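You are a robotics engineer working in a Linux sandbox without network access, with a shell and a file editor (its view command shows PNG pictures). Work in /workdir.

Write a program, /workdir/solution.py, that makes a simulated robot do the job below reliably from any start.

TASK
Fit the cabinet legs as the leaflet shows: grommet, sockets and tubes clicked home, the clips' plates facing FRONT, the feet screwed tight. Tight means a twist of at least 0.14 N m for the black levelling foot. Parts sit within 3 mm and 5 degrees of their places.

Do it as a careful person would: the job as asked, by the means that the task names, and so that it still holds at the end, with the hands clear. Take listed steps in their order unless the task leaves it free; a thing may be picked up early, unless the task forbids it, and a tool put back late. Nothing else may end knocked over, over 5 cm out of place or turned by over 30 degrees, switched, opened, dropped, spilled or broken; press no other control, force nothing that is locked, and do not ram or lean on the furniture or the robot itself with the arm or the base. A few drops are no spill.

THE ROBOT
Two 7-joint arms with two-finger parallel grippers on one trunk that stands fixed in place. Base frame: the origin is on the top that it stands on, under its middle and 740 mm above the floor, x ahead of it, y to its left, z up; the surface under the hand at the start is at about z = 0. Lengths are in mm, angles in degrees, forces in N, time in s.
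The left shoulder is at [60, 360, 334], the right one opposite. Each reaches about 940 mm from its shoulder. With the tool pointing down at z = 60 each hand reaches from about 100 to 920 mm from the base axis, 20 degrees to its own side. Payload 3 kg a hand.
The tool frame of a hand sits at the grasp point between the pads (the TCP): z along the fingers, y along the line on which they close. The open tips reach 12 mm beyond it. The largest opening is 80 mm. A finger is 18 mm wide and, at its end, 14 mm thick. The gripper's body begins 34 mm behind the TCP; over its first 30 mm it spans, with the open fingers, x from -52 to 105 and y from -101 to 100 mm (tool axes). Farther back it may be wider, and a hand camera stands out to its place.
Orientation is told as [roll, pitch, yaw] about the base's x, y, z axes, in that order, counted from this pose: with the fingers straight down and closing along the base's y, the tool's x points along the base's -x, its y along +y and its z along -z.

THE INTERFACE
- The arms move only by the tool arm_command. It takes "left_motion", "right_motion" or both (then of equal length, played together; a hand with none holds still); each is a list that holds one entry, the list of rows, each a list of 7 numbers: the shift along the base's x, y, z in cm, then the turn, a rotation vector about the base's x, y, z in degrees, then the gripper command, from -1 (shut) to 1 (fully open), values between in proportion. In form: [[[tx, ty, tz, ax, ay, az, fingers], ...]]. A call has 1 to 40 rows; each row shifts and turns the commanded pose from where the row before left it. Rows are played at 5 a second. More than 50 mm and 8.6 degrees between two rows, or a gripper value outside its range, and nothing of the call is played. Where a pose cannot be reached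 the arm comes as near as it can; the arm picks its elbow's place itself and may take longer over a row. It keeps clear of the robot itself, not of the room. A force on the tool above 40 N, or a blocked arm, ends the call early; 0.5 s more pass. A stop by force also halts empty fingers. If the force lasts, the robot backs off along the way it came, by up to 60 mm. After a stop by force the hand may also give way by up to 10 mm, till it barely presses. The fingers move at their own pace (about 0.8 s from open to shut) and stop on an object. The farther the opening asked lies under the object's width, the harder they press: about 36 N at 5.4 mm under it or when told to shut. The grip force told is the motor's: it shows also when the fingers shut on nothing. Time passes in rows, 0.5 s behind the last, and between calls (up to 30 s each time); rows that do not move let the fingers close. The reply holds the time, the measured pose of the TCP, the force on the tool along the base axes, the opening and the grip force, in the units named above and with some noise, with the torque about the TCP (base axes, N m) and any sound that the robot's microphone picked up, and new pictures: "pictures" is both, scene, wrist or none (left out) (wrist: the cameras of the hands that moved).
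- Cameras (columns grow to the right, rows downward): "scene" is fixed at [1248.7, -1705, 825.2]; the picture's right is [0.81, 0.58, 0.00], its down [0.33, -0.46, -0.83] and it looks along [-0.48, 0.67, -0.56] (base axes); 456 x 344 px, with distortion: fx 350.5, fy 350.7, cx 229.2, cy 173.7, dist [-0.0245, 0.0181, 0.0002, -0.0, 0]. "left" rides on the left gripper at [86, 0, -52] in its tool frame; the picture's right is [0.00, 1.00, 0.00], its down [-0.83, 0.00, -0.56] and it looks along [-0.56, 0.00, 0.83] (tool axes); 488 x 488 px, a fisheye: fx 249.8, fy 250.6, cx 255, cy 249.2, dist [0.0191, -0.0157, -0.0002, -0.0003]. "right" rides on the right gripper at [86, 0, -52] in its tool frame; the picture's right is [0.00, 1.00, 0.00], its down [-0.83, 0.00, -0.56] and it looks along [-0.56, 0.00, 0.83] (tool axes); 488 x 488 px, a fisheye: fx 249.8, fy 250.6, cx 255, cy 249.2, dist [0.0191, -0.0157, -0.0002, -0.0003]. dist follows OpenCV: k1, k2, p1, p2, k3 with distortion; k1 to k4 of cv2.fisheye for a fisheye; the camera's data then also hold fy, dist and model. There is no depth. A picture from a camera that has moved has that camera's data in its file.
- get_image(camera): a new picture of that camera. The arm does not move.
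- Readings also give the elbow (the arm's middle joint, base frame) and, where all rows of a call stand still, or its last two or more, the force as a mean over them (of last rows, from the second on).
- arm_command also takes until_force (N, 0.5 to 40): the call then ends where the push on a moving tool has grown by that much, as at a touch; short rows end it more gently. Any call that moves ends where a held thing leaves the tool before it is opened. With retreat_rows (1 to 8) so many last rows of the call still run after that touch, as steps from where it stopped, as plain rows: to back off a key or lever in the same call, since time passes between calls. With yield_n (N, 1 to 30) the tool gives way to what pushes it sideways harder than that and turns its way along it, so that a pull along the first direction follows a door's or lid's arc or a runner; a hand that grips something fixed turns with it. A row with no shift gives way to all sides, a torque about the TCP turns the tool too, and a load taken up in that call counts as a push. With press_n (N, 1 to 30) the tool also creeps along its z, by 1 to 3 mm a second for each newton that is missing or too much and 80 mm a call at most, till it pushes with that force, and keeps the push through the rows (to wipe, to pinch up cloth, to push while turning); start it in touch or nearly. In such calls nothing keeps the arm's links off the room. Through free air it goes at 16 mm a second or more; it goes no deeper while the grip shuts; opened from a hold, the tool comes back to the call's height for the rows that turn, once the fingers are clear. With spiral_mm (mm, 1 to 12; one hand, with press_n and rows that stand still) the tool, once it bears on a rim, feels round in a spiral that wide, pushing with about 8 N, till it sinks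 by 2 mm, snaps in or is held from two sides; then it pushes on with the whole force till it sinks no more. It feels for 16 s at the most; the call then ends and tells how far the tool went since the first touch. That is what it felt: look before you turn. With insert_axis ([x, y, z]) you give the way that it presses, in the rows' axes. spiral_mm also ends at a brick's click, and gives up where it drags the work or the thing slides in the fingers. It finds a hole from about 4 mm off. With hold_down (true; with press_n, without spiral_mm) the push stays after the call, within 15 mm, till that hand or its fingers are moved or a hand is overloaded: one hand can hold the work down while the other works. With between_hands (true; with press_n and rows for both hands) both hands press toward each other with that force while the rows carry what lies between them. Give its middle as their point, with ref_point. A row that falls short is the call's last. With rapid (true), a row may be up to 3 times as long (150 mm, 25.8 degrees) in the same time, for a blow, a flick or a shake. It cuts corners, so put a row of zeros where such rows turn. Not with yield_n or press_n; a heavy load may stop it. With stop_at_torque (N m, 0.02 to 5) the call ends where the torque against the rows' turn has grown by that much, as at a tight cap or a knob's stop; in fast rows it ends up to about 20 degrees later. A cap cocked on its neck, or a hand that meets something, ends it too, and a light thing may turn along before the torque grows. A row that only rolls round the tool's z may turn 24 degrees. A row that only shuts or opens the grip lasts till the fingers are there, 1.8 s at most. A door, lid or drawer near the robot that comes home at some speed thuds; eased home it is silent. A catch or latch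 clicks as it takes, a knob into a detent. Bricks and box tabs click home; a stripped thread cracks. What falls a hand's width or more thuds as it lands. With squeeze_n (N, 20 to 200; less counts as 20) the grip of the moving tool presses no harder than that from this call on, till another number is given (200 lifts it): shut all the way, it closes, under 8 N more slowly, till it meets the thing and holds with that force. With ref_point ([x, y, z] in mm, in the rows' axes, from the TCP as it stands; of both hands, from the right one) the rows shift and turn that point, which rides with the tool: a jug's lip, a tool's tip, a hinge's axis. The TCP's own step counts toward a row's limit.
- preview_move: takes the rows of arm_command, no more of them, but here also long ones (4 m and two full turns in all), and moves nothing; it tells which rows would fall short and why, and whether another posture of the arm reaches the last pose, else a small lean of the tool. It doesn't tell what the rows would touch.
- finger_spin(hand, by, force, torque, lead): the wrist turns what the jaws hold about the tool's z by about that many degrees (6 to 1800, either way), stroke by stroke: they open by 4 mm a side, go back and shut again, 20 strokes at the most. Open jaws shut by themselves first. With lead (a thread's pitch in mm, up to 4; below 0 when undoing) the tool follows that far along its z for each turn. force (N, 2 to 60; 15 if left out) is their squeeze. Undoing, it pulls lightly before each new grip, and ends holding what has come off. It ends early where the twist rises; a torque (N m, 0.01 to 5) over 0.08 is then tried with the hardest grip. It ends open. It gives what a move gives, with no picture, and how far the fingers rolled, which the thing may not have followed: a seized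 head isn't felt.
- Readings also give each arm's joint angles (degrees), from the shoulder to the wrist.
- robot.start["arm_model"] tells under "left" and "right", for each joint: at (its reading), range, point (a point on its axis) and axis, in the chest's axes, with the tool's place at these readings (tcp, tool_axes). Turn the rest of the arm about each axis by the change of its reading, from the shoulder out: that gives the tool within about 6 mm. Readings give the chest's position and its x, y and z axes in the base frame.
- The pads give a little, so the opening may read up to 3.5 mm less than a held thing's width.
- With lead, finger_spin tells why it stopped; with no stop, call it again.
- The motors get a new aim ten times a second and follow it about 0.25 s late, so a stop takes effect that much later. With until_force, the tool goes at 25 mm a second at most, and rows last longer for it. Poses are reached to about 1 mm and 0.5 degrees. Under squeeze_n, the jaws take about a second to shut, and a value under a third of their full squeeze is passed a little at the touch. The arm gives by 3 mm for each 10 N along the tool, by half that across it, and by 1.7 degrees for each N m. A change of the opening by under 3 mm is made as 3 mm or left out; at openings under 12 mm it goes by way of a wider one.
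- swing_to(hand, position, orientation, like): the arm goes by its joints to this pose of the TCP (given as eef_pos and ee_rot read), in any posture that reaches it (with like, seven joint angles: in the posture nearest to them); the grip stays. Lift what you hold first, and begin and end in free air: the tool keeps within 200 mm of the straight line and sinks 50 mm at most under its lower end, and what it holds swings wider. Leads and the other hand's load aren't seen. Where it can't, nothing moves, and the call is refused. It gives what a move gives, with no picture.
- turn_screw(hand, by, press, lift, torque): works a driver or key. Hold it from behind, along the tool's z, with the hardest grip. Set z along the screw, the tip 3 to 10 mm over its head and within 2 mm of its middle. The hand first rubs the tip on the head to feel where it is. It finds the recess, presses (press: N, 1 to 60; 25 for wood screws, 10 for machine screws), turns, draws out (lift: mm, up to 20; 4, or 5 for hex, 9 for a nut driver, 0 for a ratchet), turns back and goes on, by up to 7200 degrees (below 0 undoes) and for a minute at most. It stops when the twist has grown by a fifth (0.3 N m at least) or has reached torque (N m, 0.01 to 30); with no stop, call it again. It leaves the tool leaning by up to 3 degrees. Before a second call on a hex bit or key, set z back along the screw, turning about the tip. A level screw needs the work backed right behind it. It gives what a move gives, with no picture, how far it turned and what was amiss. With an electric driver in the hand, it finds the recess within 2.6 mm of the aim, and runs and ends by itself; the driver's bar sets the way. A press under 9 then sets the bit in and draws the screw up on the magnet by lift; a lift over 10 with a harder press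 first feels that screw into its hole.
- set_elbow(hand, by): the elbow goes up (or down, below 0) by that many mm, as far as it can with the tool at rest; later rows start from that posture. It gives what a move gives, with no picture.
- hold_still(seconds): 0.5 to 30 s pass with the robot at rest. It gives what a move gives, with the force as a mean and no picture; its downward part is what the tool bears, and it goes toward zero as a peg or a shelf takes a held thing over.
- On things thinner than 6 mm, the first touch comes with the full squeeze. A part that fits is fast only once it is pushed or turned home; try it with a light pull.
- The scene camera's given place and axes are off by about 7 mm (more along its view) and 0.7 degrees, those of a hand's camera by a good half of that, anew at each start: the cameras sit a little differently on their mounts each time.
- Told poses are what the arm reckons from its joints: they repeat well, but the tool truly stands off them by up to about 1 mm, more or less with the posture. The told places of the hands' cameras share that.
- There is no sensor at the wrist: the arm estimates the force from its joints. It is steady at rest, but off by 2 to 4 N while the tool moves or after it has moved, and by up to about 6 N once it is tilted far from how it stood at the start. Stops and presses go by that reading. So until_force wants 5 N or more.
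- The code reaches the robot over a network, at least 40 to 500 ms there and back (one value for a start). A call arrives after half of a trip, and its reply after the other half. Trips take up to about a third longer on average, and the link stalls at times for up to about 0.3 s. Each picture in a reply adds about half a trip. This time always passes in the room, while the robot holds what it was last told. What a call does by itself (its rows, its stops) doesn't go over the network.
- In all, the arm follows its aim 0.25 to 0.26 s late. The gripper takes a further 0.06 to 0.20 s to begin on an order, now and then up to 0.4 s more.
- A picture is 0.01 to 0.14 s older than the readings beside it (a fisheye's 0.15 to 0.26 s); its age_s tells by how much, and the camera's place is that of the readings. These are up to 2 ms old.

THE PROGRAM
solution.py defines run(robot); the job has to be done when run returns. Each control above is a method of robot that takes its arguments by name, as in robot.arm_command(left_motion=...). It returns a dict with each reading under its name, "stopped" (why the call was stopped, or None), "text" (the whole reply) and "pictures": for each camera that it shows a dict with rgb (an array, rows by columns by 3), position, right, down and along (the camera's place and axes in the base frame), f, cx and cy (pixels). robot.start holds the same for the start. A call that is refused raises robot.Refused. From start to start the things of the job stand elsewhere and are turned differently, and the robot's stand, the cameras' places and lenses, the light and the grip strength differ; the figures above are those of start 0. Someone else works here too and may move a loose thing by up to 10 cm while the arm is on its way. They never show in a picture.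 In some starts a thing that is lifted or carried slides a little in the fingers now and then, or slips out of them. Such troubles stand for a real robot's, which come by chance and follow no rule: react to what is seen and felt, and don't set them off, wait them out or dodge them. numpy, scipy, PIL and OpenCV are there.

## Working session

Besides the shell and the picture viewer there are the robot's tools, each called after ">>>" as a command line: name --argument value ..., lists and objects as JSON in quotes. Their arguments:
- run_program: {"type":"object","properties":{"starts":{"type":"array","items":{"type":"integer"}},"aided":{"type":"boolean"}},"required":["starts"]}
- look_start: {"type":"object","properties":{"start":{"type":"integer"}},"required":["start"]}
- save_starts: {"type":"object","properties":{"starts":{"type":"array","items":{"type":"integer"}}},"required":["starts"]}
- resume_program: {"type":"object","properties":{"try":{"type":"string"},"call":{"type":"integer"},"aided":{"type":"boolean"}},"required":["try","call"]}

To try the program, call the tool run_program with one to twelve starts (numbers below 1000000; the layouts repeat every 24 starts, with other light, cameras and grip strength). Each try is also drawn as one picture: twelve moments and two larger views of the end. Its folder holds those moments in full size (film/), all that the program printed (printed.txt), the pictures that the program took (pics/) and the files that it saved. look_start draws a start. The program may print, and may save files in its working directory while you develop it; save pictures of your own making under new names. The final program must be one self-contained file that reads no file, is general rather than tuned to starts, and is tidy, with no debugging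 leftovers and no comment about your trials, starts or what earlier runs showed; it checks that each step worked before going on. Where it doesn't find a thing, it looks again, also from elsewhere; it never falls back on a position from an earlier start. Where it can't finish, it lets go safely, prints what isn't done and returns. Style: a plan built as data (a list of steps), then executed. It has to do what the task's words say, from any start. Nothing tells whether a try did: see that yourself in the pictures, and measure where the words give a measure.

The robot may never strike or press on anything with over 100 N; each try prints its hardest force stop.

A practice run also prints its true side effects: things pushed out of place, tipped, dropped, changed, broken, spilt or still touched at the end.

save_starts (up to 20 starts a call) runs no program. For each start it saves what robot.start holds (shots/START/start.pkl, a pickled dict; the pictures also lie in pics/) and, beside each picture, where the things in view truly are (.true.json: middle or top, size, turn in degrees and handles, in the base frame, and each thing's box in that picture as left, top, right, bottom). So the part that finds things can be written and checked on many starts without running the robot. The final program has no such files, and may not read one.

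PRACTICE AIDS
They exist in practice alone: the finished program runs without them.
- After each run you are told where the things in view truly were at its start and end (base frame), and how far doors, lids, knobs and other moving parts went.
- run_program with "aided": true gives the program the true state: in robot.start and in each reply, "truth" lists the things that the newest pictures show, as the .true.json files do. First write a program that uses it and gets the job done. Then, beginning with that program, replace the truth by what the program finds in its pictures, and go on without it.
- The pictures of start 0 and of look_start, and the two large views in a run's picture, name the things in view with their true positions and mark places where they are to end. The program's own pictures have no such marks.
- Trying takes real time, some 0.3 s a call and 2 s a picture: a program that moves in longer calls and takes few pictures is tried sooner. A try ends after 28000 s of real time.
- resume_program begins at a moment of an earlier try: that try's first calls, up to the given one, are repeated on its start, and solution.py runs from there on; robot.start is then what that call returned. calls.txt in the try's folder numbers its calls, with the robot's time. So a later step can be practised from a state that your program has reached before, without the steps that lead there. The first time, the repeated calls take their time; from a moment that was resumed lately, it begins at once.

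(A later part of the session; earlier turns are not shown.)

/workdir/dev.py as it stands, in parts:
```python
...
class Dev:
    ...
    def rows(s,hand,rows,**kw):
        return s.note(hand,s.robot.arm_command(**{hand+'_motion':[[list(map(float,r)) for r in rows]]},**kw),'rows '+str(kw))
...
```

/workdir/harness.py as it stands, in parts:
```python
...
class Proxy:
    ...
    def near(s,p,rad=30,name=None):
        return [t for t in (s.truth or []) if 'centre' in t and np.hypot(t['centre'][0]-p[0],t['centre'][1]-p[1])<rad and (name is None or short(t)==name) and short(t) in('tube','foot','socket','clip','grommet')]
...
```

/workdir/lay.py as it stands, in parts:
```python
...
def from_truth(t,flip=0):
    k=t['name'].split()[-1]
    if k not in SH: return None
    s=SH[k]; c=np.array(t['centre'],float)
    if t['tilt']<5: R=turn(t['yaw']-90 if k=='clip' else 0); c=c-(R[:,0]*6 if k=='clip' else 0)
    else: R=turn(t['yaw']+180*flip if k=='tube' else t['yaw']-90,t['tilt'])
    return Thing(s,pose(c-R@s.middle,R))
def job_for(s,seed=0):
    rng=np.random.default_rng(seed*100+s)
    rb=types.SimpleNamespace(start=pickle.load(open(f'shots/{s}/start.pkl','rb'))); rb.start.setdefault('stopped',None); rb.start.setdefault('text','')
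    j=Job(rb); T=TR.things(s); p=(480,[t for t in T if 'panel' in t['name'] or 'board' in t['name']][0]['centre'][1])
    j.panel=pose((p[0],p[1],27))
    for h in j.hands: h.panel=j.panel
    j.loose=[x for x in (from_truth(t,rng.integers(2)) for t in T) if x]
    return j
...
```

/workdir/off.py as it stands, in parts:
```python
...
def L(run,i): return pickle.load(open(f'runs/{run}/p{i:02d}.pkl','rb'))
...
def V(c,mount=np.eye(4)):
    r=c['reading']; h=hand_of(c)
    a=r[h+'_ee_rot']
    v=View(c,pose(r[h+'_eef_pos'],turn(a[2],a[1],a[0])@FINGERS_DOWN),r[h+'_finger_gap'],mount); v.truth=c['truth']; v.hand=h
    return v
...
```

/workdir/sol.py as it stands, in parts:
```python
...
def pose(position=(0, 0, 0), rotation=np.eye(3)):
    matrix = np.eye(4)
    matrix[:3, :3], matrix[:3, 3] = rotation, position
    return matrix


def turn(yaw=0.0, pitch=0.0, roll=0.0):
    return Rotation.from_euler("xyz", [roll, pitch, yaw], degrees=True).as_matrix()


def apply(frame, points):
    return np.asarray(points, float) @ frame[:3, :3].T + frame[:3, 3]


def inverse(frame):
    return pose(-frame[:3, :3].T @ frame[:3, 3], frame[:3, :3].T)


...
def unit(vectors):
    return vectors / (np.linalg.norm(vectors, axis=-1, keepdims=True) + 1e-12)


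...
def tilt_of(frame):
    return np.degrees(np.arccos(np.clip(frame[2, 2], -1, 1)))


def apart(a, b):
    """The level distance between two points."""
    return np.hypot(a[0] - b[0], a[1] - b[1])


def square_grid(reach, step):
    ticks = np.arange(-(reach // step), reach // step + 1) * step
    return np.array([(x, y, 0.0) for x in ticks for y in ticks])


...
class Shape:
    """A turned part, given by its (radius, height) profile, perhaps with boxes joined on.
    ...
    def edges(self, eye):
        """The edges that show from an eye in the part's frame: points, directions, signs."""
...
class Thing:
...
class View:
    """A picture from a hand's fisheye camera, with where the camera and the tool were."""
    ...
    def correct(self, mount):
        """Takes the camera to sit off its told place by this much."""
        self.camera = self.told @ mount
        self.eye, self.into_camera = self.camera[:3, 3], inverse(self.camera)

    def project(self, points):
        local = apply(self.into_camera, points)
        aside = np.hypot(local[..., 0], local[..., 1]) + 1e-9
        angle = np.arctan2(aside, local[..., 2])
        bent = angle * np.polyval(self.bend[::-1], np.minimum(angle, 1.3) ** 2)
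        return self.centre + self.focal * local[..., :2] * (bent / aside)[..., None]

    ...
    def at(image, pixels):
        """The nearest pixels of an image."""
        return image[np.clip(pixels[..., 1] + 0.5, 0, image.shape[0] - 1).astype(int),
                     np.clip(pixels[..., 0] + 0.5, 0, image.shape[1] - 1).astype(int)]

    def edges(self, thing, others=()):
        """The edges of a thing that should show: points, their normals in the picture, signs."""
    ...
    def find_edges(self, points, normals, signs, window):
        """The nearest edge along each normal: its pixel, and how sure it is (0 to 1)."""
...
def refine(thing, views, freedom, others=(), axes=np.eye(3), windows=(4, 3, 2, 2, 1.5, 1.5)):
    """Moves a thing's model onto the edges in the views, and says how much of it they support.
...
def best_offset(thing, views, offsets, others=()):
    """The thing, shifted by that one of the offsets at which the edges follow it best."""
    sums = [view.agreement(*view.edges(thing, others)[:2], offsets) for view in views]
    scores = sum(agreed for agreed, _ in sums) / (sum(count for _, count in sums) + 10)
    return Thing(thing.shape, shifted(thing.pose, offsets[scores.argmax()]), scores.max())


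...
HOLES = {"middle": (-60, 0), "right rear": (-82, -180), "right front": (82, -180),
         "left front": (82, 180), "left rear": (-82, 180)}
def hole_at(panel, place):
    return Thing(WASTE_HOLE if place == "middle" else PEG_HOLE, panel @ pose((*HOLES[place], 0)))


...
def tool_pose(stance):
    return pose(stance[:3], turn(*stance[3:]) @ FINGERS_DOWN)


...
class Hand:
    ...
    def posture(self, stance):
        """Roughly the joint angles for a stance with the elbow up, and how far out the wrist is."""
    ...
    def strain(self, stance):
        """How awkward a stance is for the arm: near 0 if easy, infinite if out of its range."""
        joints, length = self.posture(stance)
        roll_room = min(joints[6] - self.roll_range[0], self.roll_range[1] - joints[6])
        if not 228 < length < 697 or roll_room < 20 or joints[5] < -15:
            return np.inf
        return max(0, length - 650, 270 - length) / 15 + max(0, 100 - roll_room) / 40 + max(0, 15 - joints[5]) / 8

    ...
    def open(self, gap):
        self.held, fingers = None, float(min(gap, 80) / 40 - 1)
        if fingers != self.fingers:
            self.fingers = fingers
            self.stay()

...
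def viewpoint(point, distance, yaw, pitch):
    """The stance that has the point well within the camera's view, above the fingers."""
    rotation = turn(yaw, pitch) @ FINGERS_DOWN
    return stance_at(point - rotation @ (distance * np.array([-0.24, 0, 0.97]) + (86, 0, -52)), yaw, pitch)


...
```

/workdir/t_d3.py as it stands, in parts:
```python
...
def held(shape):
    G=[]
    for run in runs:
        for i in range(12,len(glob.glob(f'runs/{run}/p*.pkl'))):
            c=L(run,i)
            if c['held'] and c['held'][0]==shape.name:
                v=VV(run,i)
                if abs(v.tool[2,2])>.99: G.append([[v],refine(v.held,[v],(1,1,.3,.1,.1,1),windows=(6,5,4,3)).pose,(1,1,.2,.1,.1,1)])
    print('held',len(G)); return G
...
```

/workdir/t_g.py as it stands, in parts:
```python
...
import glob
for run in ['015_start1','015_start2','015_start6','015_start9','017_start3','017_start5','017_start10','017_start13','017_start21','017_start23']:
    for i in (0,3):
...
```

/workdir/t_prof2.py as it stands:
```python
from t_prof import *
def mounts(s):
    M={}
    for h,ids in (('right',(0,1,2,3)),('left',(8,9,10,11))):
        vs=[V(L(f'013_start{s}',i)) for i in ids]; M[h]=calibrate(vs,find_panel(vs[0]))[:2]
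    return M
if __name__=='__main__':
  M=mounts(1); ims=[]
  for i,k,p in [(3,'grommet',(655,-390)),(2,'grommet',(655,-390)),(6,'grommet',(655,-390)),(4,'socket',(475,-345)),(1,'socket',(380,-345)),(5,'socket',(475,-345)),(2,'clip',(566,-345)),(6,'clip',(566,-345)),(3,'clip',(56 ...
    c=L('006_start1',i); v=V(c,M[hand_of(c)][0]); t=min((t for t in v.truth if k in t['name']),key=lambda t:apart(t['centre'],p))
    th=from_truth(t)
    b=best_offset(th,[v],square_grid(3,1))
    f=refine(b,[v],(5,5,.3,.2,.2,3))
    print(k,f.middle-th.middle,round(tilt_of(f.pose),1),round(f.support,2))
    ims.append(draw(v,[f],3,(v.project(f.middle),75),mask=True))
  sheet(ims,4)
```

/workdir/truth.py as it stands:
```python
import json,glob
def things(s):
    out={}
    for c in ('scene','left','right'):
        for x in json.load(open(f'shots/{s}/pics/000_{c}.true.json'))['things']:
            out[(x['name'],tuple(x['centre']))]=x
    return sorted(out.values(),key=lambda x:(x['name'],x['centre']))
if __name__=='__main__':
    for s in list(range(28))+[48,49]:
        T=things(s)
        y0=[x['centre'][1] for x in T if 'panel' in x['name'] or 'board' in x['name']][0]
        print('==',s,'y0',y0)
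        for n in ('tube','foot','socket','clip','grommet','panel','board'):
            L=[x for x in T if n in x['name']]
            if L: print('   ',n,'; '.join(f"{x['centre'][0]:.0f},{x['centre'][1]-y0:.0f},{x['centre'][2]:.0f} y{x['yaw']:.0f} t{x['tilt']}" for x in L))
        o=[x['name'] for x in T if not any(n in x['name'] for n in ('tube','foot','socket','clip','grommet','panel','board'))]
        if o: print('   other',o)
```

View /workdir/v/a.png

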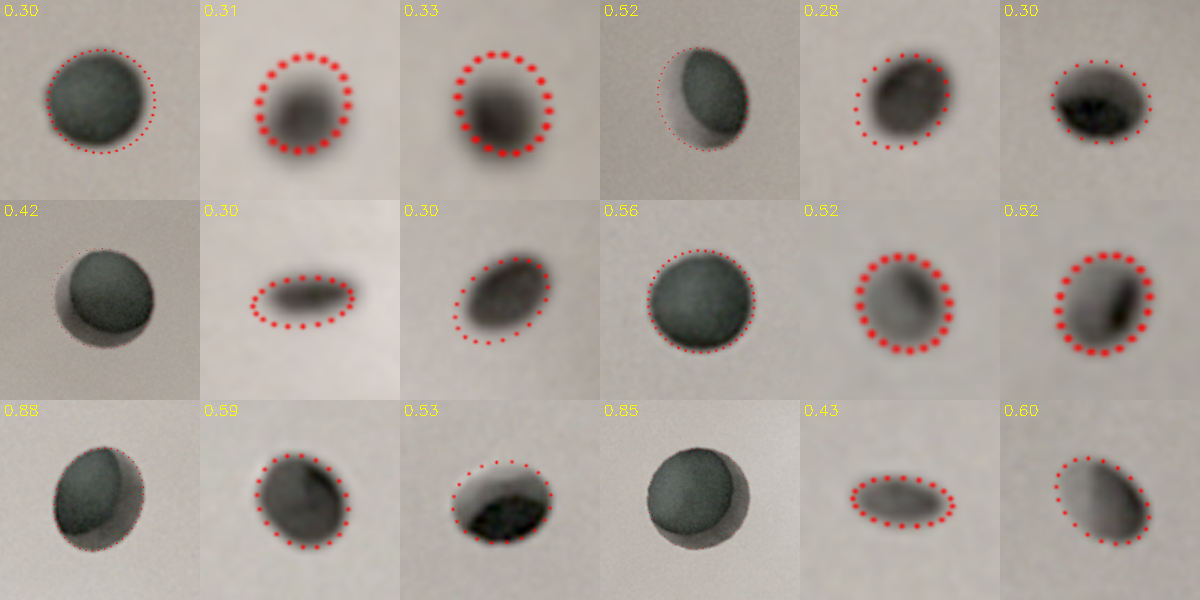

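```bash
cd /workdir && python3 - <<'EOF'
from off import *
for run,i in (('017_start13',5),('017_start13',2),('015_start2',2),('017_start5',2),('015_start1',5)):
    v=V(L(run,i)); T=[t for t in L(run,0)['truth'] if 'panel' in t['name'] or 'board' in t['name']][0]
    h=hole_at(pose((480,T['centre'][1],27)),'middle'); r=refine(best_offset(h,[v],square_grid(14,1.0)),[v],(3,3,0,0,0,0))
    p,n,s=v.edges(r); near=(p-r.middle)@unit(v.eye-r.middle)>9
    px,sure=v.find_edges(p[near],n[near],s[near],3); nn=n[near]*s[near,None]
    st=np.arange(-6,6.1,0.5); lines=px[:,None]+nn[:,None]*st[:,None]
    prof=cv2.remap(v.rgb.mean(2),lines.astype('f4'),None,cv2.INTER_LINEAR).mean(0)
    print(run,i,near.sum()); print(prof.round(0)); 
    for name,f in (('log',np.log(prof+30)),('srgb',prof),('lin',(prof/255)**2.2)):
        d=np.diff(f); x=st[:-1]+.25; w=np.clip(d,0,None); m=(w*x).sum()/w.sum(); sd=np.sqrt((w*(x-m)**2).sum()/w.sum()); print('  ',name,'mean %.2f sd %.2f skew %.2f'%(m,sd,(w*(x-m)**3).sum()/w.sum()/sd**3),'peak',x[d.argmax()])
EOF
cat t_dims.py | head -60
```

```text
from t_prof2 import *
import sys
def fitdims(name,prof,groups,boxes=(),fixed=(),iters=5):
    prof=[list(p) for p in prof]
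    for it in range(iters):
        S=Shape(name,[tuple(p) for p in prof],boxes=boxes)
        A={i:[np.eye(2)*2.,np.zeros(2),0,0] for i,p in enumerate(prof) if len(p)==3}; sup=[]
        for g in groups:
            vs,fr=g[0],g[2]
            f=refine(Thing(S,g[1]),vs,fr,windows=(3,2,1.5,1.5) if it==0 else (1.5,1.5)); g[1]=f.pose; sup.append(f.support)
            for v in vs:
                P,N,Sg=v.edges(f)
                if not len(P): continue
                W=3 if it<2 else 2
                fo,su=v.find_edges(P,N,Sg,W); px=v.project(P); mis=((fo-px)*N).sum(1)
                loc=apply(inverse(f.pose),P); r=np.hypot(loc[:,0],loc[:,1]); rad=unit(loc*(1,1,0))@f.pose[:3,:3].T
                J=np.stack([((v.project(P+.1*d)-px)*N).sum(1)*10 for d in (rad,f.pose[:3,2])],1); w=su/(1+(mis/(0.4*W))**2)
                for i in A:
                    m=(abs(r-prof[i][0])<1e-3)&(abs(loc[:,2]-prof[i][1])<1e-3)
                    A[i][0]+=J[m].T@(J[m]*w[m,None]); A[i][1]+=J[m].T@(w[m]*mis[m]); A[i][2]+=m.sum(); A[i][3]+=(su*np.exp(-.5*(mis/.9)**2))[m].sum()
        for i in A:
            d=np.linalg.solve(A[i][0],A[i][1]); prof[i][0]+=d[0]; prof[i][1]+=d[1]*(i not in fixed)
    print(name,'support',np.mean(sup).round(2),[(round(float(prof[i][0]),1),round(float(prof[i][1]),1),int(A[i][2]),round(float(A[i][3]/max(1,A[i][2])),2)) for i in A])
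if __name__=='__main__':
  M=mounts(1)
  vs=[V(c,M[hand_of(c)][0]) for c in (L('006_start1',i) for i in range(15))]
  T={(t['name'],tuple(t['centre'])):t for v in vs for t in v.truth}.values()
  def groups(k):
    G=[]
    for t in T:
        if k in t['name'] and t['tilt']<3:
            th=from_truth(t); w=[v for v in vs if np.linalg.norm(v.eye-th.middle)<240 and v.at(v.clear,v.project(th.skin)).mean()>.9]
            if len(w)>1: G.append([w,th.pose,(3,3,.5,.1,.1,2)])
    return G
  fitdims('grommet',[(18.5,0,1),(21.2,0,0),(21.2,12,0),(28,12,0),(28,15,0),(22.2,15,0),(22.2,26,0),(17.5,26,1)],groups('grommet'),fixed=(6,))
  fitdims('socket',[(0,0),(7,0),(7,9),(31,9,0),(31,12,0),(22.5,13,0),(22.5,38,0),(20,38,1),(18.3,36,1),(18.3,13),(0,13)],groups('socket'),fixed=(6,))
  fitdims('tube',[(0,0),(18,0,0),(18,88,0),(13.7,88,1),(12.2,86.5,1),(12.2,60),(0,60)],groups('tube'),fixed=(2,))
  fitdims('clip',[(18.5,0,1),(22.5,0,0),(22.5,16,0),(19.5,16,1),(18.4,15,1)],groups('clip'),CLIP.boxes,fixed=(2,))
  fitdims('foot',[(0,0),(11,0,0),(11,18,0),(27,26,0),(27,42,0),(22,42,-1),(0,42)],groups('foot'),fixed=(5,))Traceback (most recent call last):
  File "<stdin>", line 6, in <module>
  File "/workdir/sol.py", line 336, in find_edges
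    tones = sum(cv2.remap(self.tone, (lines + k * aside).astype(np.float32), None, cv2.INTER_LINEAR)
            ~~~^^^^^^^^^^^^^^^^^^^^^^^^^^^^^^^^^^^^^^^^^^^^^^^^^^^^^^^^^^^^^^^^^^^^^^^^^^^^^^^^^^^^^
                for k in (-1.5, 0, 1.5)) / 3
                ^^^^^^^^^^^^^^^^^^^^^^^^
  File "/workdir/sol.py", line 336, in <genexpr>
    tones = sum(cv2.remap(self.tone, (lines + k * aside).astype(np.float32), None, cv2.INTER_LINEAR)
                ~~~~~~~~~^^^^^^^^^^^^^^^^^^^^^^^^^^^^^^^^^^^^^^^^^^^^^^^^^^^^^^^^^^^^^^^^^^^^^^^^^^^
cv2.error: OpenCV(4.12.0) /io/opencv/modules/imgproc/src/imgwarp.cpp:1703: error: (-215:Assertion failed) !_map1.empty() in function 'remap'
```

```bash
cd /workdir && cat > t_e.py <<'EOF'
from off import *
for run,i in (('017_start13',5),('017_start13',2),('015_start2',2),('017_start5',2),('015_start1',5)):
    v=V(L(run,i)); T=[t for t in L(run,0)['truth'] if 'panel' in t['name'] or 'board' in t['name']][0]
    h=hole_at(pose((480,T['centre'][1],27)),'middle'); r=refine(best_offset(h,[v],square_grid(14,1.0)),[v],(3,3,0,0,0,0))
    p,n,s=v.edges(r); near=(p-r.middle)@unit((v.eye-r.middle)*(1,1,0))>14
    px,sure=v.find_edges(p[near],n[near],s[near],3); nn=n[near]*s[near,None]
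    st=np.arange(-6,6.1,0.5); lines=px[:,None]+nn[:,None]*st[:,None]
    prof=cv2.remap(v.rgb.mean(2),lines.astype('f4'),None,cv2.INTER_LINEAR).mean(0)
    print(run,i,near.sum()); print(prof.round(0)); 
    for name,f in (('log',np.log(prof+30)),('srgb',prof),('lin',(prof/255)**2.2)):
        d=np.diff(f); x=st[:-1]+.25; w=np.clip(d,0,None); m=(w*x).sum()/w.sum(); sd=np.sqrt((w*(x-m)**2).sum()/w.sum()); print('  ',name,'mean %.2f sd %.2f skew %.2f'%(m,sd,(w*(x-m)**3).sum()/w.sum()/sd**3),'peak',x[d.argmax()])
EOF
python3 t_e.py
```

```text
017_start13 5 12
[ 28.  28.  27.  26.  25.  25.  24.  23.  23.  25.  31.  41.  55.  70.  85.  98. 108. 114. 118. 119. 120. 120. 120. 120. 120.]
   log mean 0.28 sd 1.15 skew 0.53 peak -0.25
   srgb mean 0.62 sd 1.17 skew 0.33 peak 0.25
   lin mean 1.13 sd 1.11 skew 0.15 peak 1.25
017_start13 2 12
[ 41.  41.  40.  39.  39.  38.  37.  36.  34.  34.  38.  54.  77. 104. 129. 142. 149. 150. 149. 148. 148. 148. 148. 148. 148.]
   log mean 0.06 sd 0.78 skew 0.46 peak -0.25
   srgb mean 0.29 sd 0.79 skew 0.28 peak 0.25
   lin mean 0.61 sd 0.74 skew 0.16 peak 0.75
015_start2 2 12
[ 38.  38.  37.  36.  35.  34.  34.  32.  31.  31.  37.  50.  72.  97. 118. 130. 137. 138. 137. 136. 136. 136. 136. 136. 136.]
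   log mean 0.04 sd 0.80 skew 0.37 peak -0.25
   srgb mean 0.26 sd 0.80 skew 0.17 peak 0.25
   lin mean 0.60 sd 0.75 skew -0.00 peak 0.75
017_start5 2 12
[ 34.  33.  32.  32.  31.  30.  29.  28.  28.  30.  35.  45.  60.  77.  92. 105. 113. 118. 120. 120. 120. 119. 119. 119. 119.]
   log mean 0.18 sd 1.03 skew 0.35 peak -0.25
   srgb mean 0.46 sd 1.05 skew 0.15 peak 0.25
   lin mean 0.89 sd 0.98 skew -0.09 peak 0.75
015_start1 5 12
[ 38.  37.  37.  36.  35.  34.  34.  33.  31.  31.  35.  46.  65.  88. 105. 113. 116. 116. 115. 115. 115. 114. 115. 115. 115.]
   log mean 0.00 sd 0.75 skew 0.71 peak -0.25
   srgb mean 0.18 sd 0.76 skew 0.69 peak 0.25
   lin mean 0.46 sd 0.74 skew 0.90 peak 0.25
```

```bash
cd /workdir && cat > t_edge.py <<'EOF'
# evaluate edge finder variants: support and size bias per camera
from lay import *
import sol,glob,sys,collections
from multiprocessing import Pool
def lin_find(self, points, normals, signs, window):
    pixels = self.project(points)
    steps = np.arange(-window - 1, window + 1.01, 0.5)
    lines = pixels[:, None] + normals[:, None] * steps[:, None]
    aside = normals[:, None, ::-1] * (1, -1)
    if not hasattr(self,'light'): self.light=cv2.GaussianBlur((self.rgb/255)**2.2,(0,0),0.7)
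    light = sum(cv2.remap(self.light, (lines + k * aside).astype(np.float32), None, cv2.INTER_LINEAR) for k in (-1.5, 0, 1.5)) / 3
    level = light.mean(1,keepdims=True)**(1/2.2)+1e-3
    tones = light/(2.2*level**1.2*(level+30/255))
    slopes = tones[:, 2:] - tones[:, :-2]
    strength = np.sqrt((slopes ** 2).mean(2)) * (slopes.sum(2) * signs[:, None] >= 0)
    before, here, after = strength[:, :-2], strength[:, 1:-1], strength[:, 2:]
    sure = here ** 2 / (here ** 2 + (1.5 * self.grain) ** 2) * ((here >= before) & (here > after))
    merit = sure * np.sqrt(here) * np.exp(-0.5 * (steps[2:-2] / (0.6 * window)) ** 2)
    best = np.arange(len(points)), merit.argmax(1)
    between = 0.25 * (before - after)[best] / np.minimum((before - 2 * here + after)[best], -1e-9)
    distance = steps[2:-2][best[1]] + np.clip(between, -0.25, 0.25)
    return pixels + normals * distance[:, None], sure[best]
log_find=View.find_edges
def cases(run):
    out=[]
    for f in sorted(glob.glob(f'runs/{run}/p*.pkl')):
        c=pickle.load(open(f,'rb'))
        if c.get('panel') is None or not c['truth'] or c['held']: continue
        v=V(c,c['mount']); T=[from_truth(t) for t in c['truth'] if 'tilt' in t]; T=[t for t in T if t]
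        for t in T:
            d=np.linalg.norm(v.eye-t.middle)
            if tilt_of(t.pose)<3 and d<340 and unit(v.eye-t.middle)[2]>0.6 and v.at(v.clear,v.project(t.skin)).mean()>.95 and len(v.edges(t,T)[0])>0.85*len(v.edges(t)[0]):
                out.append((v,t,T,d))
    return out
if __name__=='__main__':
  def one(run):
    R=collections.defaultdict(list); C=cases(run)
    for name,f in (('log',log_find),('lin',lin_find)):
        View.find_edges=f
        for v,t,T,d in C:
            r=refine(t,[v],(3,3,.2,0,0,3),T); R[v.hand,d>200,name].append((r.support,apart(r.middle,t.middle)))
    return run,{k:(len(x),*np.round(np.percentile([a for a,b in x],[5,50]),2),round(float(np.sqrt(np.mean([b*b for a,b in x]))),2)) for k,x in R.items()}
  with Pool(2) as p:
    for run,R in p.imap(one,['015_start1','015_start2','015_start6','015_start9','017_start3','017_start5','017_start10','017_start21','017_start23']):
        for h in ('left','right'):
            print(run,h,*[f"{'far' if far else 'near'} {n} {tuple(map(float,R.get((h,far,n),())))}" for far in (False,True) for n in ('log','lin')],sep=' | ')
EOF
python3 t_edge.py
```

```text
015_start1 | left | near log (13.0, 0.7, 0.77, 0.54) | near lin (13.0, 0.66, 0.71, 0.56) | far log (22.0, 0.65, 0.76, 0.56) | far lin (22.0, 0.65, 0.73, 0.48)
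015_start1 | right | near log (22.0, 0.56, 0.71, 0.98) | near lin (22.0, 0.52, 0.65, 0.95) | far log (27.0, 0.54, 0.65, 1.13) | far lin (27.0, 0.56, 0.63, 1.07)
015_start2 | left | near log (16.0, 0.65, 0.71, 0.67) | near lin (16.0, 0.6, 0.66, 0.66) | far log (29.0, 0.67, 0.78, 1.09) | far lin (29.0, 0.64, 0.77, 1.07)
015_start2 | right | near log (20.0, 0.67, 0.74, 1.48) | near lin (20.0, 0.63, 0.71, 1.44) | far log (26.0, 0.52, 0.66, 1.14) | far lin (26.0, 0.5, 0.66, 1.26)
015_start6 | left | near log (16.0, 0.61, 0.75, 1.31) | near lin (16.0, 0.58, 0.71, 1.34) | far log (49.0, 0.58, 0.71, 0.96) | far lin (49.0, 0.58, 0.69, 0.92)
015_start6 | right | near log (8.0, 0.73, 0.75, 1.3) | near lin (8.0, 0.67, 0.71, 1.32) | far log (46.0, 0.57, 0.71, 1.42) | far lin (46.0, 0.56, 0.69, 1.42)
015_start9 | left | near log () | near lin () | far log (52.0, 0.64, 0.75, 0.92) | far lin (52.0, 0.63, 0.7, 0.74)
015_start9 | right | near log (15.0, 0.54, 0.71, 1.63) | near lin (15.0, 0.53, 0.64, 1.6) | far log (24.0, 0.56, 0.65, 1.43) | far lin (24.0, 0.57, 0.65, 1.51)
017_start3 | left | near log (23.0, 0.66, 0.72, 0.48) | near lin (23.0, 0.62, 0.68, 0.48) | far log (31.0, 0.67, 0.77, 1.16) | far lin (31.0, 0.64, 0.75, 1.1)
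017_start3 | right | near log (17.0, 0.63, 0.76, 0.87) | near lin (17.0, 0.58, 0.68, 0.9) | far log (25.0, 0.65, 0.7, 1.09) | far lin (25.0, 0.61, 0.69, 1.07)
017_start5 | left | near log (16.0, 0.64, 0.69, 0.95) | near lin (16.0, 0.59, 0.63, 0.91) | far log (16.0, 0.62, 0.75, 0.81) | far lin (16.0, 0.61, 0.74, 0.73)
017_start5 | right | near log (25.0, 0.55, 0.73, 1.15) | near lin (25.0, 0.55, 0.7, 1.17) | far log (37.0, 0.52, 0.63, 1.72) | far lin (37.0, 0.56, 0.69, 1.71)
017_start10 | left | near log (15.0, 0.58, 0.68, 0.86) | near lin (15.0, 0.51, 0.63, 0.88) | far log (25.0, 0.56, 0.73, 0.73) | far lin (25.0, 0.52, 0.73, 0.72)
017_start10 | right | near log (27.0, 0.65, 0.77, 1.11) | near lin (27.0, 0.59, 0.7, 1.07) | far log (36.0, 0.63, 0.74, 1.51) | far lin (36.0, 0.56, 0.71, 1.51)
017_start21 | left | near log (13.0, 0.65, 0.7, 0.33) | near lin (13.0, 0.62, 0.68, 0.32) | far log (21.0, 0.66, 0.72, 0.54) | far lin (21.0, 0.64, 0.71, 0.54)
017_start21 | right | near log (4.0, 0.69, 0.72, 1.83) | near lin (4.0, 0.61, 0.68, 1.84) | far log (23.0, 0.67, 0.74, 1.85) | far lin (23.0, 0.64, 0.7, 1.89)
017_start23 | left | near log (2.0, 0.74, 0.77, 0.68) | near lin (2.0, 0.69, 0.75, 0.58) | far log (11.0, 0.67, 0.74, 0.82) | far lin (11.0, 0.64, 0.72, 0.83)
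017_start23 | right | near log (15.0, 0.19, 0.51, 1.66) | near lin (15.0, 0.22, 0.31, 1.48) | far log (25.0, 0.62, 0.7, 2.56) | far lin (25.0, 0.6, 0.67, 2.48)
```

```bash
cd /workdir && cat > t_h.py <<'EOF'
from off import *
import sol
runs=['015_start1','015_start2','015_start6','015_start9','017_start3','017_start5','017_start10','017_start13','017_start21','017_start23']
D=[]
for run in runs:
    T=[t for t in L(run,0)['truth'] if 'panel' in t['name'] or 'board' in t['name']][0]; P=pose((480,T['centre'][1],27))
    for i in range(6):
        v=V(L(run,i))
        for pl in HOLES:
            h=hole_at(P,pl)
            if v.at(v.clear,v.project(h.skin)).all() and unit(v.eye-h.middle)[2]>0.55: D.append((run,v,pl,h))
def ring(r,depth,dr=0):
    if depth==0: return Shape("hole", [(r, -1), (r + 1, -1), (r + 1, 0), (r, 0, 1)])
    return Shape("hole",[(r+dr,-depth,1),(r+50,0),(r,0,1)])
for kind,opts in (('middle',[(21.5,0),(21.2,0),(21.5,18),(21.2,18),(21.2,18,-.3)]),('peg',[(7.5,0),(7.2,0),(7.0,0),(7.5,18),(7.2,18),(7.2,14),(7.2,10),(7.0,18)])):
    for o in opts:
        S=ring(*o); sup={}
        for run,v,pl,h in D:
            if (pl=='middle')!=(kind=='middle'): continue
            r=refine(best_offset(Thing(S,h.pose),[v],square_grid(14,1.0)),[v],(3,3,0,0,0,0)); sup.setdefault(np.linalg.norm(v.eye-h.middle)>300,[]).append(r.support)
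        print(kind,o,{bool(k):np.percentile(x,[0,5,25,50]).round(2).tolist() for k,x in sup.items()})
EOF
python3 t_h.py
```

```text
middle (21.5, 0) {True: [0.3, 0.46, 0.59, 0.68], False: [0.38, 0.4, 0.53, 0.72]}
middle (21.2, 0) {True: [0.36, 0.54, 0.69, 0.77], False: [0.35, 0.38, 0.49, 0.63]}
middle (21.5, 18) {True: [0.4, 0.63, 0.7, 0.74], False: [0.37, 0.46, 0.56, 0.72]}
middle (21.2, 18) {True: [0.52, 0.66, 0.74, 0.76], False: [0.3, 0.4, 0.47, 0.59]}
middle (21.2, 18, -0.3) {True: [0.61, 0.63, 0.72, 0.75], False: [0.28, 0.32, 0.41, 0.53]}
peg (7.5, 0) {True: [0.28, 0.34, 0.49, 0.55], False: [0.28, 0.52, 0.6, 0.7]}
peg (7.2, 0) {True: [0.32, 0.44, 0.57, 0.64], False: [0.37, 0.63, 0.71, 0.74]}
peg (7.0, 0) {True: [0.35, 0.49, 0.62, 0.69], False: [0.48, 0.56, 0.68, 0.74]}
peg (7.5, 18) {True: [0.28, 0.33, 0.46, 0.52], False: [0.26, 0.45, 0.59, 0.67]}
peg (7.2, 18) {True: [0.25, 0.37, 0.52, 0.59], False: [0.3, 0.56, 0.66, 0.71]}
peg (7.2, 14) {True: [0.36, 0.42, 0.53, 0.6], False: [0.34, 0.56, 0.63, 0.69]}
peg (7.2, 10) {True: [0.42, 0.46, 0.53, 0.56], False: [0.3, 0.53, 0.6, 0.64]}
peg (7.0, 18) {True: [0.3, 0.43, 0.56, 0.62], False: [0.39, 0.6, 0.65, 0.68]}
```

```bash
cd /workdir && cat > t_cv.py <<'EOF'
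from lay import *
import copy
base=V(L('017_start13',3))
def fake(stance):
    v=copy.copy(base); t=tool_pose(stance); v.told=t@inverse(base.tool)@base.told; v.tool=t; v.correct(np.eye(4)); return v
def rate(spec,verbose=False):
    worst=0
    for y0 in (-90,10,110):
      j=job_for(0); P=pose((480,y0,27))
      for hand in j.hands:
        s=hand.outward; st=[viewpoint(P[:3,3],380,0,10)]+[viewpoint(apply(P,(x,s*y,0)),d,s*yaw,p) for x,y,d,yaw,p in spec]
        ok=[hand.strain(a) for a in st]; rows=[]; cnt=[]
        for a,o in zip(st,ok):
            if o==np.inf: cnt.append('x'); continue
            v=fake(a); n=0
            for pl in HOLES:
                h=hole_at(P,pl)
                if v.at(v.clear,v.project(h.skin)).all() and unit(v.eye-h.middle)[2]>0.55:
                    n+=1
                    def f(x):
                        v.correct(pose(x[:3],Rotation.from_rotvec(x[3:6],degrees=True).as_matrix())); return v.project(hole_at(P@pose((*x[6:8],0),turn(x[8])),pl).pose[:3,3])
                    f0=f(np.zeros(9)); rows.append(np.stack([(f(e*.01)-f0)*100 for e in np.eye(9)],1)); v.correct(np.eye(4))
            cnt.append(n)
        J=np.vstack(rows)/0.6; C=np.linalg.inv(J.T@J+np.diag(1/np.repeat([4,.5,30],3)**2))
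        if verbose: print(y0,hand.side,cnt,np.round(ok,1),'q6',[round(hand.posture(a)[0][5]) for a in st],np.sqrt(np.diag(C)))
rate(((0, 110, 190, -30, 0), (-60, 60, 150, 30, -10),(0, 60, 230, 80, -15), (30, 140, 160, 120, 0),(-10, 40, 220, 165, 5)),1)
print()
rate(((-20, 80, 200, 25, 0), (0, 110, 170, -30, 0), (0, 120, 150, -80, 10), (0, 80, 220, -130, 0),(-10, 100, 160, -175, 0)),1)
print()
rate(((0, 120, 170, 20, 0), (0, 110, 150, -30, 0), (0, 150, 140, -80, 0), (0, -90, 190, -110, 0),(-10, 110, 160, -175, 0)),1)
EOF
python3 t_cv.py
```

```text
-90 right [5, 3, 2, 'x', 'x', 'x'] [0.2 0.  1.2 inf inf inf] q6 [74, 34, 19, 48, 27, 29] [0.89 0.92 0.61 0.2  0.22 0.36 0.53 0.52 0.41]
-90 left [5, 3, 2, 'x', 'x', 'x'] [0.5 0.  1.6 inf inf inf] q6 [80, 40, 30, 59, 31, 35] [0.89 0.92 0.61 0.2  0.22 0.37 0.53 0.52 0.41]
10 right [5, 3, 2, 'x', 'x', 'x'] [0.4 0.  1.4 inf inf inf] q6 [76, 37, 25, 54, 28, 31] [0.89 0.92 0.61 0.2  0.22 0.36 0.53 0.52 0.41]
10 left [5, 3, 2, 'x', 'x', 'x'] [0.4 0.  1.4 inf inf inf] q6 [76, 36, 24, 53, 28, 31] [0.89 0.92 0.61 0.2  0.22 0.37 0.53 0.52 0.41]
110 right [5, 3, 2, 'x', 'x', 'x'] [0.6 0.  1.6 inf inf inf] q6 [81, 41, 32, 61, 32, 36] [0.89 0.92 0.61 0.2  0.22 0.36 0.53 0.52 0.41]
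110 left [5, 3, 2, 'x', 'x', 'x'] [0.2 0.  1.1 inf inf inf] q6 [74, 34, 18, 47, 26, 29] [0.89 0.92 0.61 0.2  0.22 0.37 0.53 0.52 0.41]

-90 right [5, 3, 2, 2, 5, 2] [0.2 0.7 0.  0.  0.  1. ] q6 [74, 34, 32, 36, 37, 25] [0.48 0.48 0.29 0.12 0.15 0.25 0.43 0.17 0.27]
-90 left [5, 3, 2, 2, 5, 2] [0.5 1.1 0.  0.  0.  0.5] q6 [80, 40, 38, 47, 43, 31] [0.48 0.48 0.29 0.12 0.15 0.25 0.43 0.17 0.27]
10 right [5, 3, 2, 2, 5, 2] [0.4 1.  0.  0.  0.  0.7] q6 [76, 37, 35, 42, 39, 28] [0.48 0.48 0.29 0.12 0.15 0.25 0.43 0.17 0.27]
10 left [5, 3, 2, 2, 5, 2] [0.4 0.9 0.  0.  0.  0.8] q6 [76, 36, 34, 40, 39, 27] [0.48 0.48 0.29 0.12 0.15 0.25 0.43 0.17 0.27]
110 right [5, 3, 2, 2, 5, 2] [0.6 1.2 0.  0.  0.  0.5] q6 [81, 41, 40, 49, 44, 32] [0.48 0.48 0.29 0.12 0.15 0.25 0.43 0.17 0.27]
110 left [5, 3, 2, 2, 5, 2] [0.2 0.6 0.  0.  0.  1.1] q6 [74, 34, 31, 35, 37, 25] [0.48 0.48 0.29 0.12 0.15 0.25 0.43 0.17 0.27]

-90 right [5, 2, 2, 2, 3, 2] [0.2 0.4 0.  0.  0.  1. ] q6 [74, 31, 29, 25, 39, 25] [0.47 0.41 0.29 0.11 0.11 0.12 0.22 0.18 0.1 ]
-90 left [5, 2, 2, 2, 3, 2] [0.5 0.9 0.  0.  0.  0.6] q6 [80, 36, 37, 32, 53, 31] [0.47 0.41 0.29 0.11 0.11 0.12 0.22 0.18 0.1 ]
10 right [5, 2, 2, 2, 3, 2] [0.4 0.7 0.  0.  0.  0.7] q6 [76, 33, 33, 28, 46, 27] [0.47 0.41 0.29 0.11 0.11 0.12 0.22 0.18 0.1 ]
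10 left [5, 2, 2, 2, 3, 2] [0.4 0.6 0.  0.  0.  0.8] q6 [76, 33, 32, 28, 44, 27] [0.47 0.41 0.29 0.11 0.11 0.12 0.22 0.18 0.1 ]
110 right [5, 2, 2, 2, 3, 2] [0.6 0.9 0.  0.  0.  0.5] q6 [81, 37, 38, 33, 56, 32] [0.47 0.41 0.29 0.11 0.11 0.12 0.22 0.18 0.1 ]
110 left [5, 2, 2, 2, 3, 2] [0.2 0.4 0.  0.  0.  1.1] q6 [74, 30, 29, 25, 38, 24] [0.47 0.41 0.29 0.11 0.11 0.12 0.22 0.18 0.1 ]
```

```bash
cd /workdir && cat > t_mz.py <<'EOF'
import re,glob,sys,numpy as np
rows=[]
for f in sorted(sum((glob.glob(f'runs/{p}*/log.txt') for p in sys.argv[1:]),[])):
    txt=open(f).read()
    for blk in txt.split('STEP ')[1:]:
        if not blk.startswith('tighten'): continue
        L=[(float(m[1]),float(m[2]),float(m[3])) for m in re.finditer(r"press_n': [\d.]+\} \[[^]]*\] \[ *\S+ +\S+ +(\S+) *\] F \[ *\S+ +\S+ +(\S+) *\] Mz (\S+)",blk)]
        if len(L)<4: continue
        y=np.unwrap([l[0] for l in L],period=360); t=1010+y[0]-y; mz=np.array([l[2] for l in L])
        free=mz[(t<1058)&(t>1011)]
        if 'rear' in blk[:30]:
            print(f[5:18],blk[13:24],'free %.2f'%free.mean(),'loaded %.2f'%mz[t>1084].mean(),'Fz %.1f'%np.mean([l[1] for l in L]),len(free),(t>1084).sum())
            rows+=list(zip(t[1:],mz[1:]-free.mean()))
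R=np.array(rows)
for a in range(1010,1140,7):
    m=(R[:,0]>a+3.5)&(R[:,0]<=a+10.5)
    if m.any(): print(round(R[m,0].mean()),m.sum(),round(R[m,1].mean(),3))
EOF
python3 t_mz.py 017
```

```text
017_start10/l right rear  free 0.07 loaded 0.32 Fz 24.8 6 8
017_start10/l left rear a free 0.13 loaded 0.41 Fz 24.7 6 8
017_start3/lo right rear  free 0.02 loaded 0.28 Fz 24.8 6 8
017_start3/lo left rear a free -0.00 loaded 0.29 Fz 24.8 6 8
017_start5/lo right rear  free 0.04 loaded 0.29 Fz 24.7 6 8
017_start5/lo left rear a free 0.06 loaded 0.32 Fz 24.8 6 8
1017 6 -0.005
1024 6 0.038
1031 6 -0.007
1038 6 0.033
1045 6 -0.023
1052 6 -0.037
1059 6 0.025
1066 6 0.057
1073 6 0.118
1080 6 0.192
1086 6 0.21
1093 6 0.24
1100 6 0.24
1107 6 0.27
1114 6 0.285
1121 6 0.298
1128 6 0.272
1135 6 0.297
```

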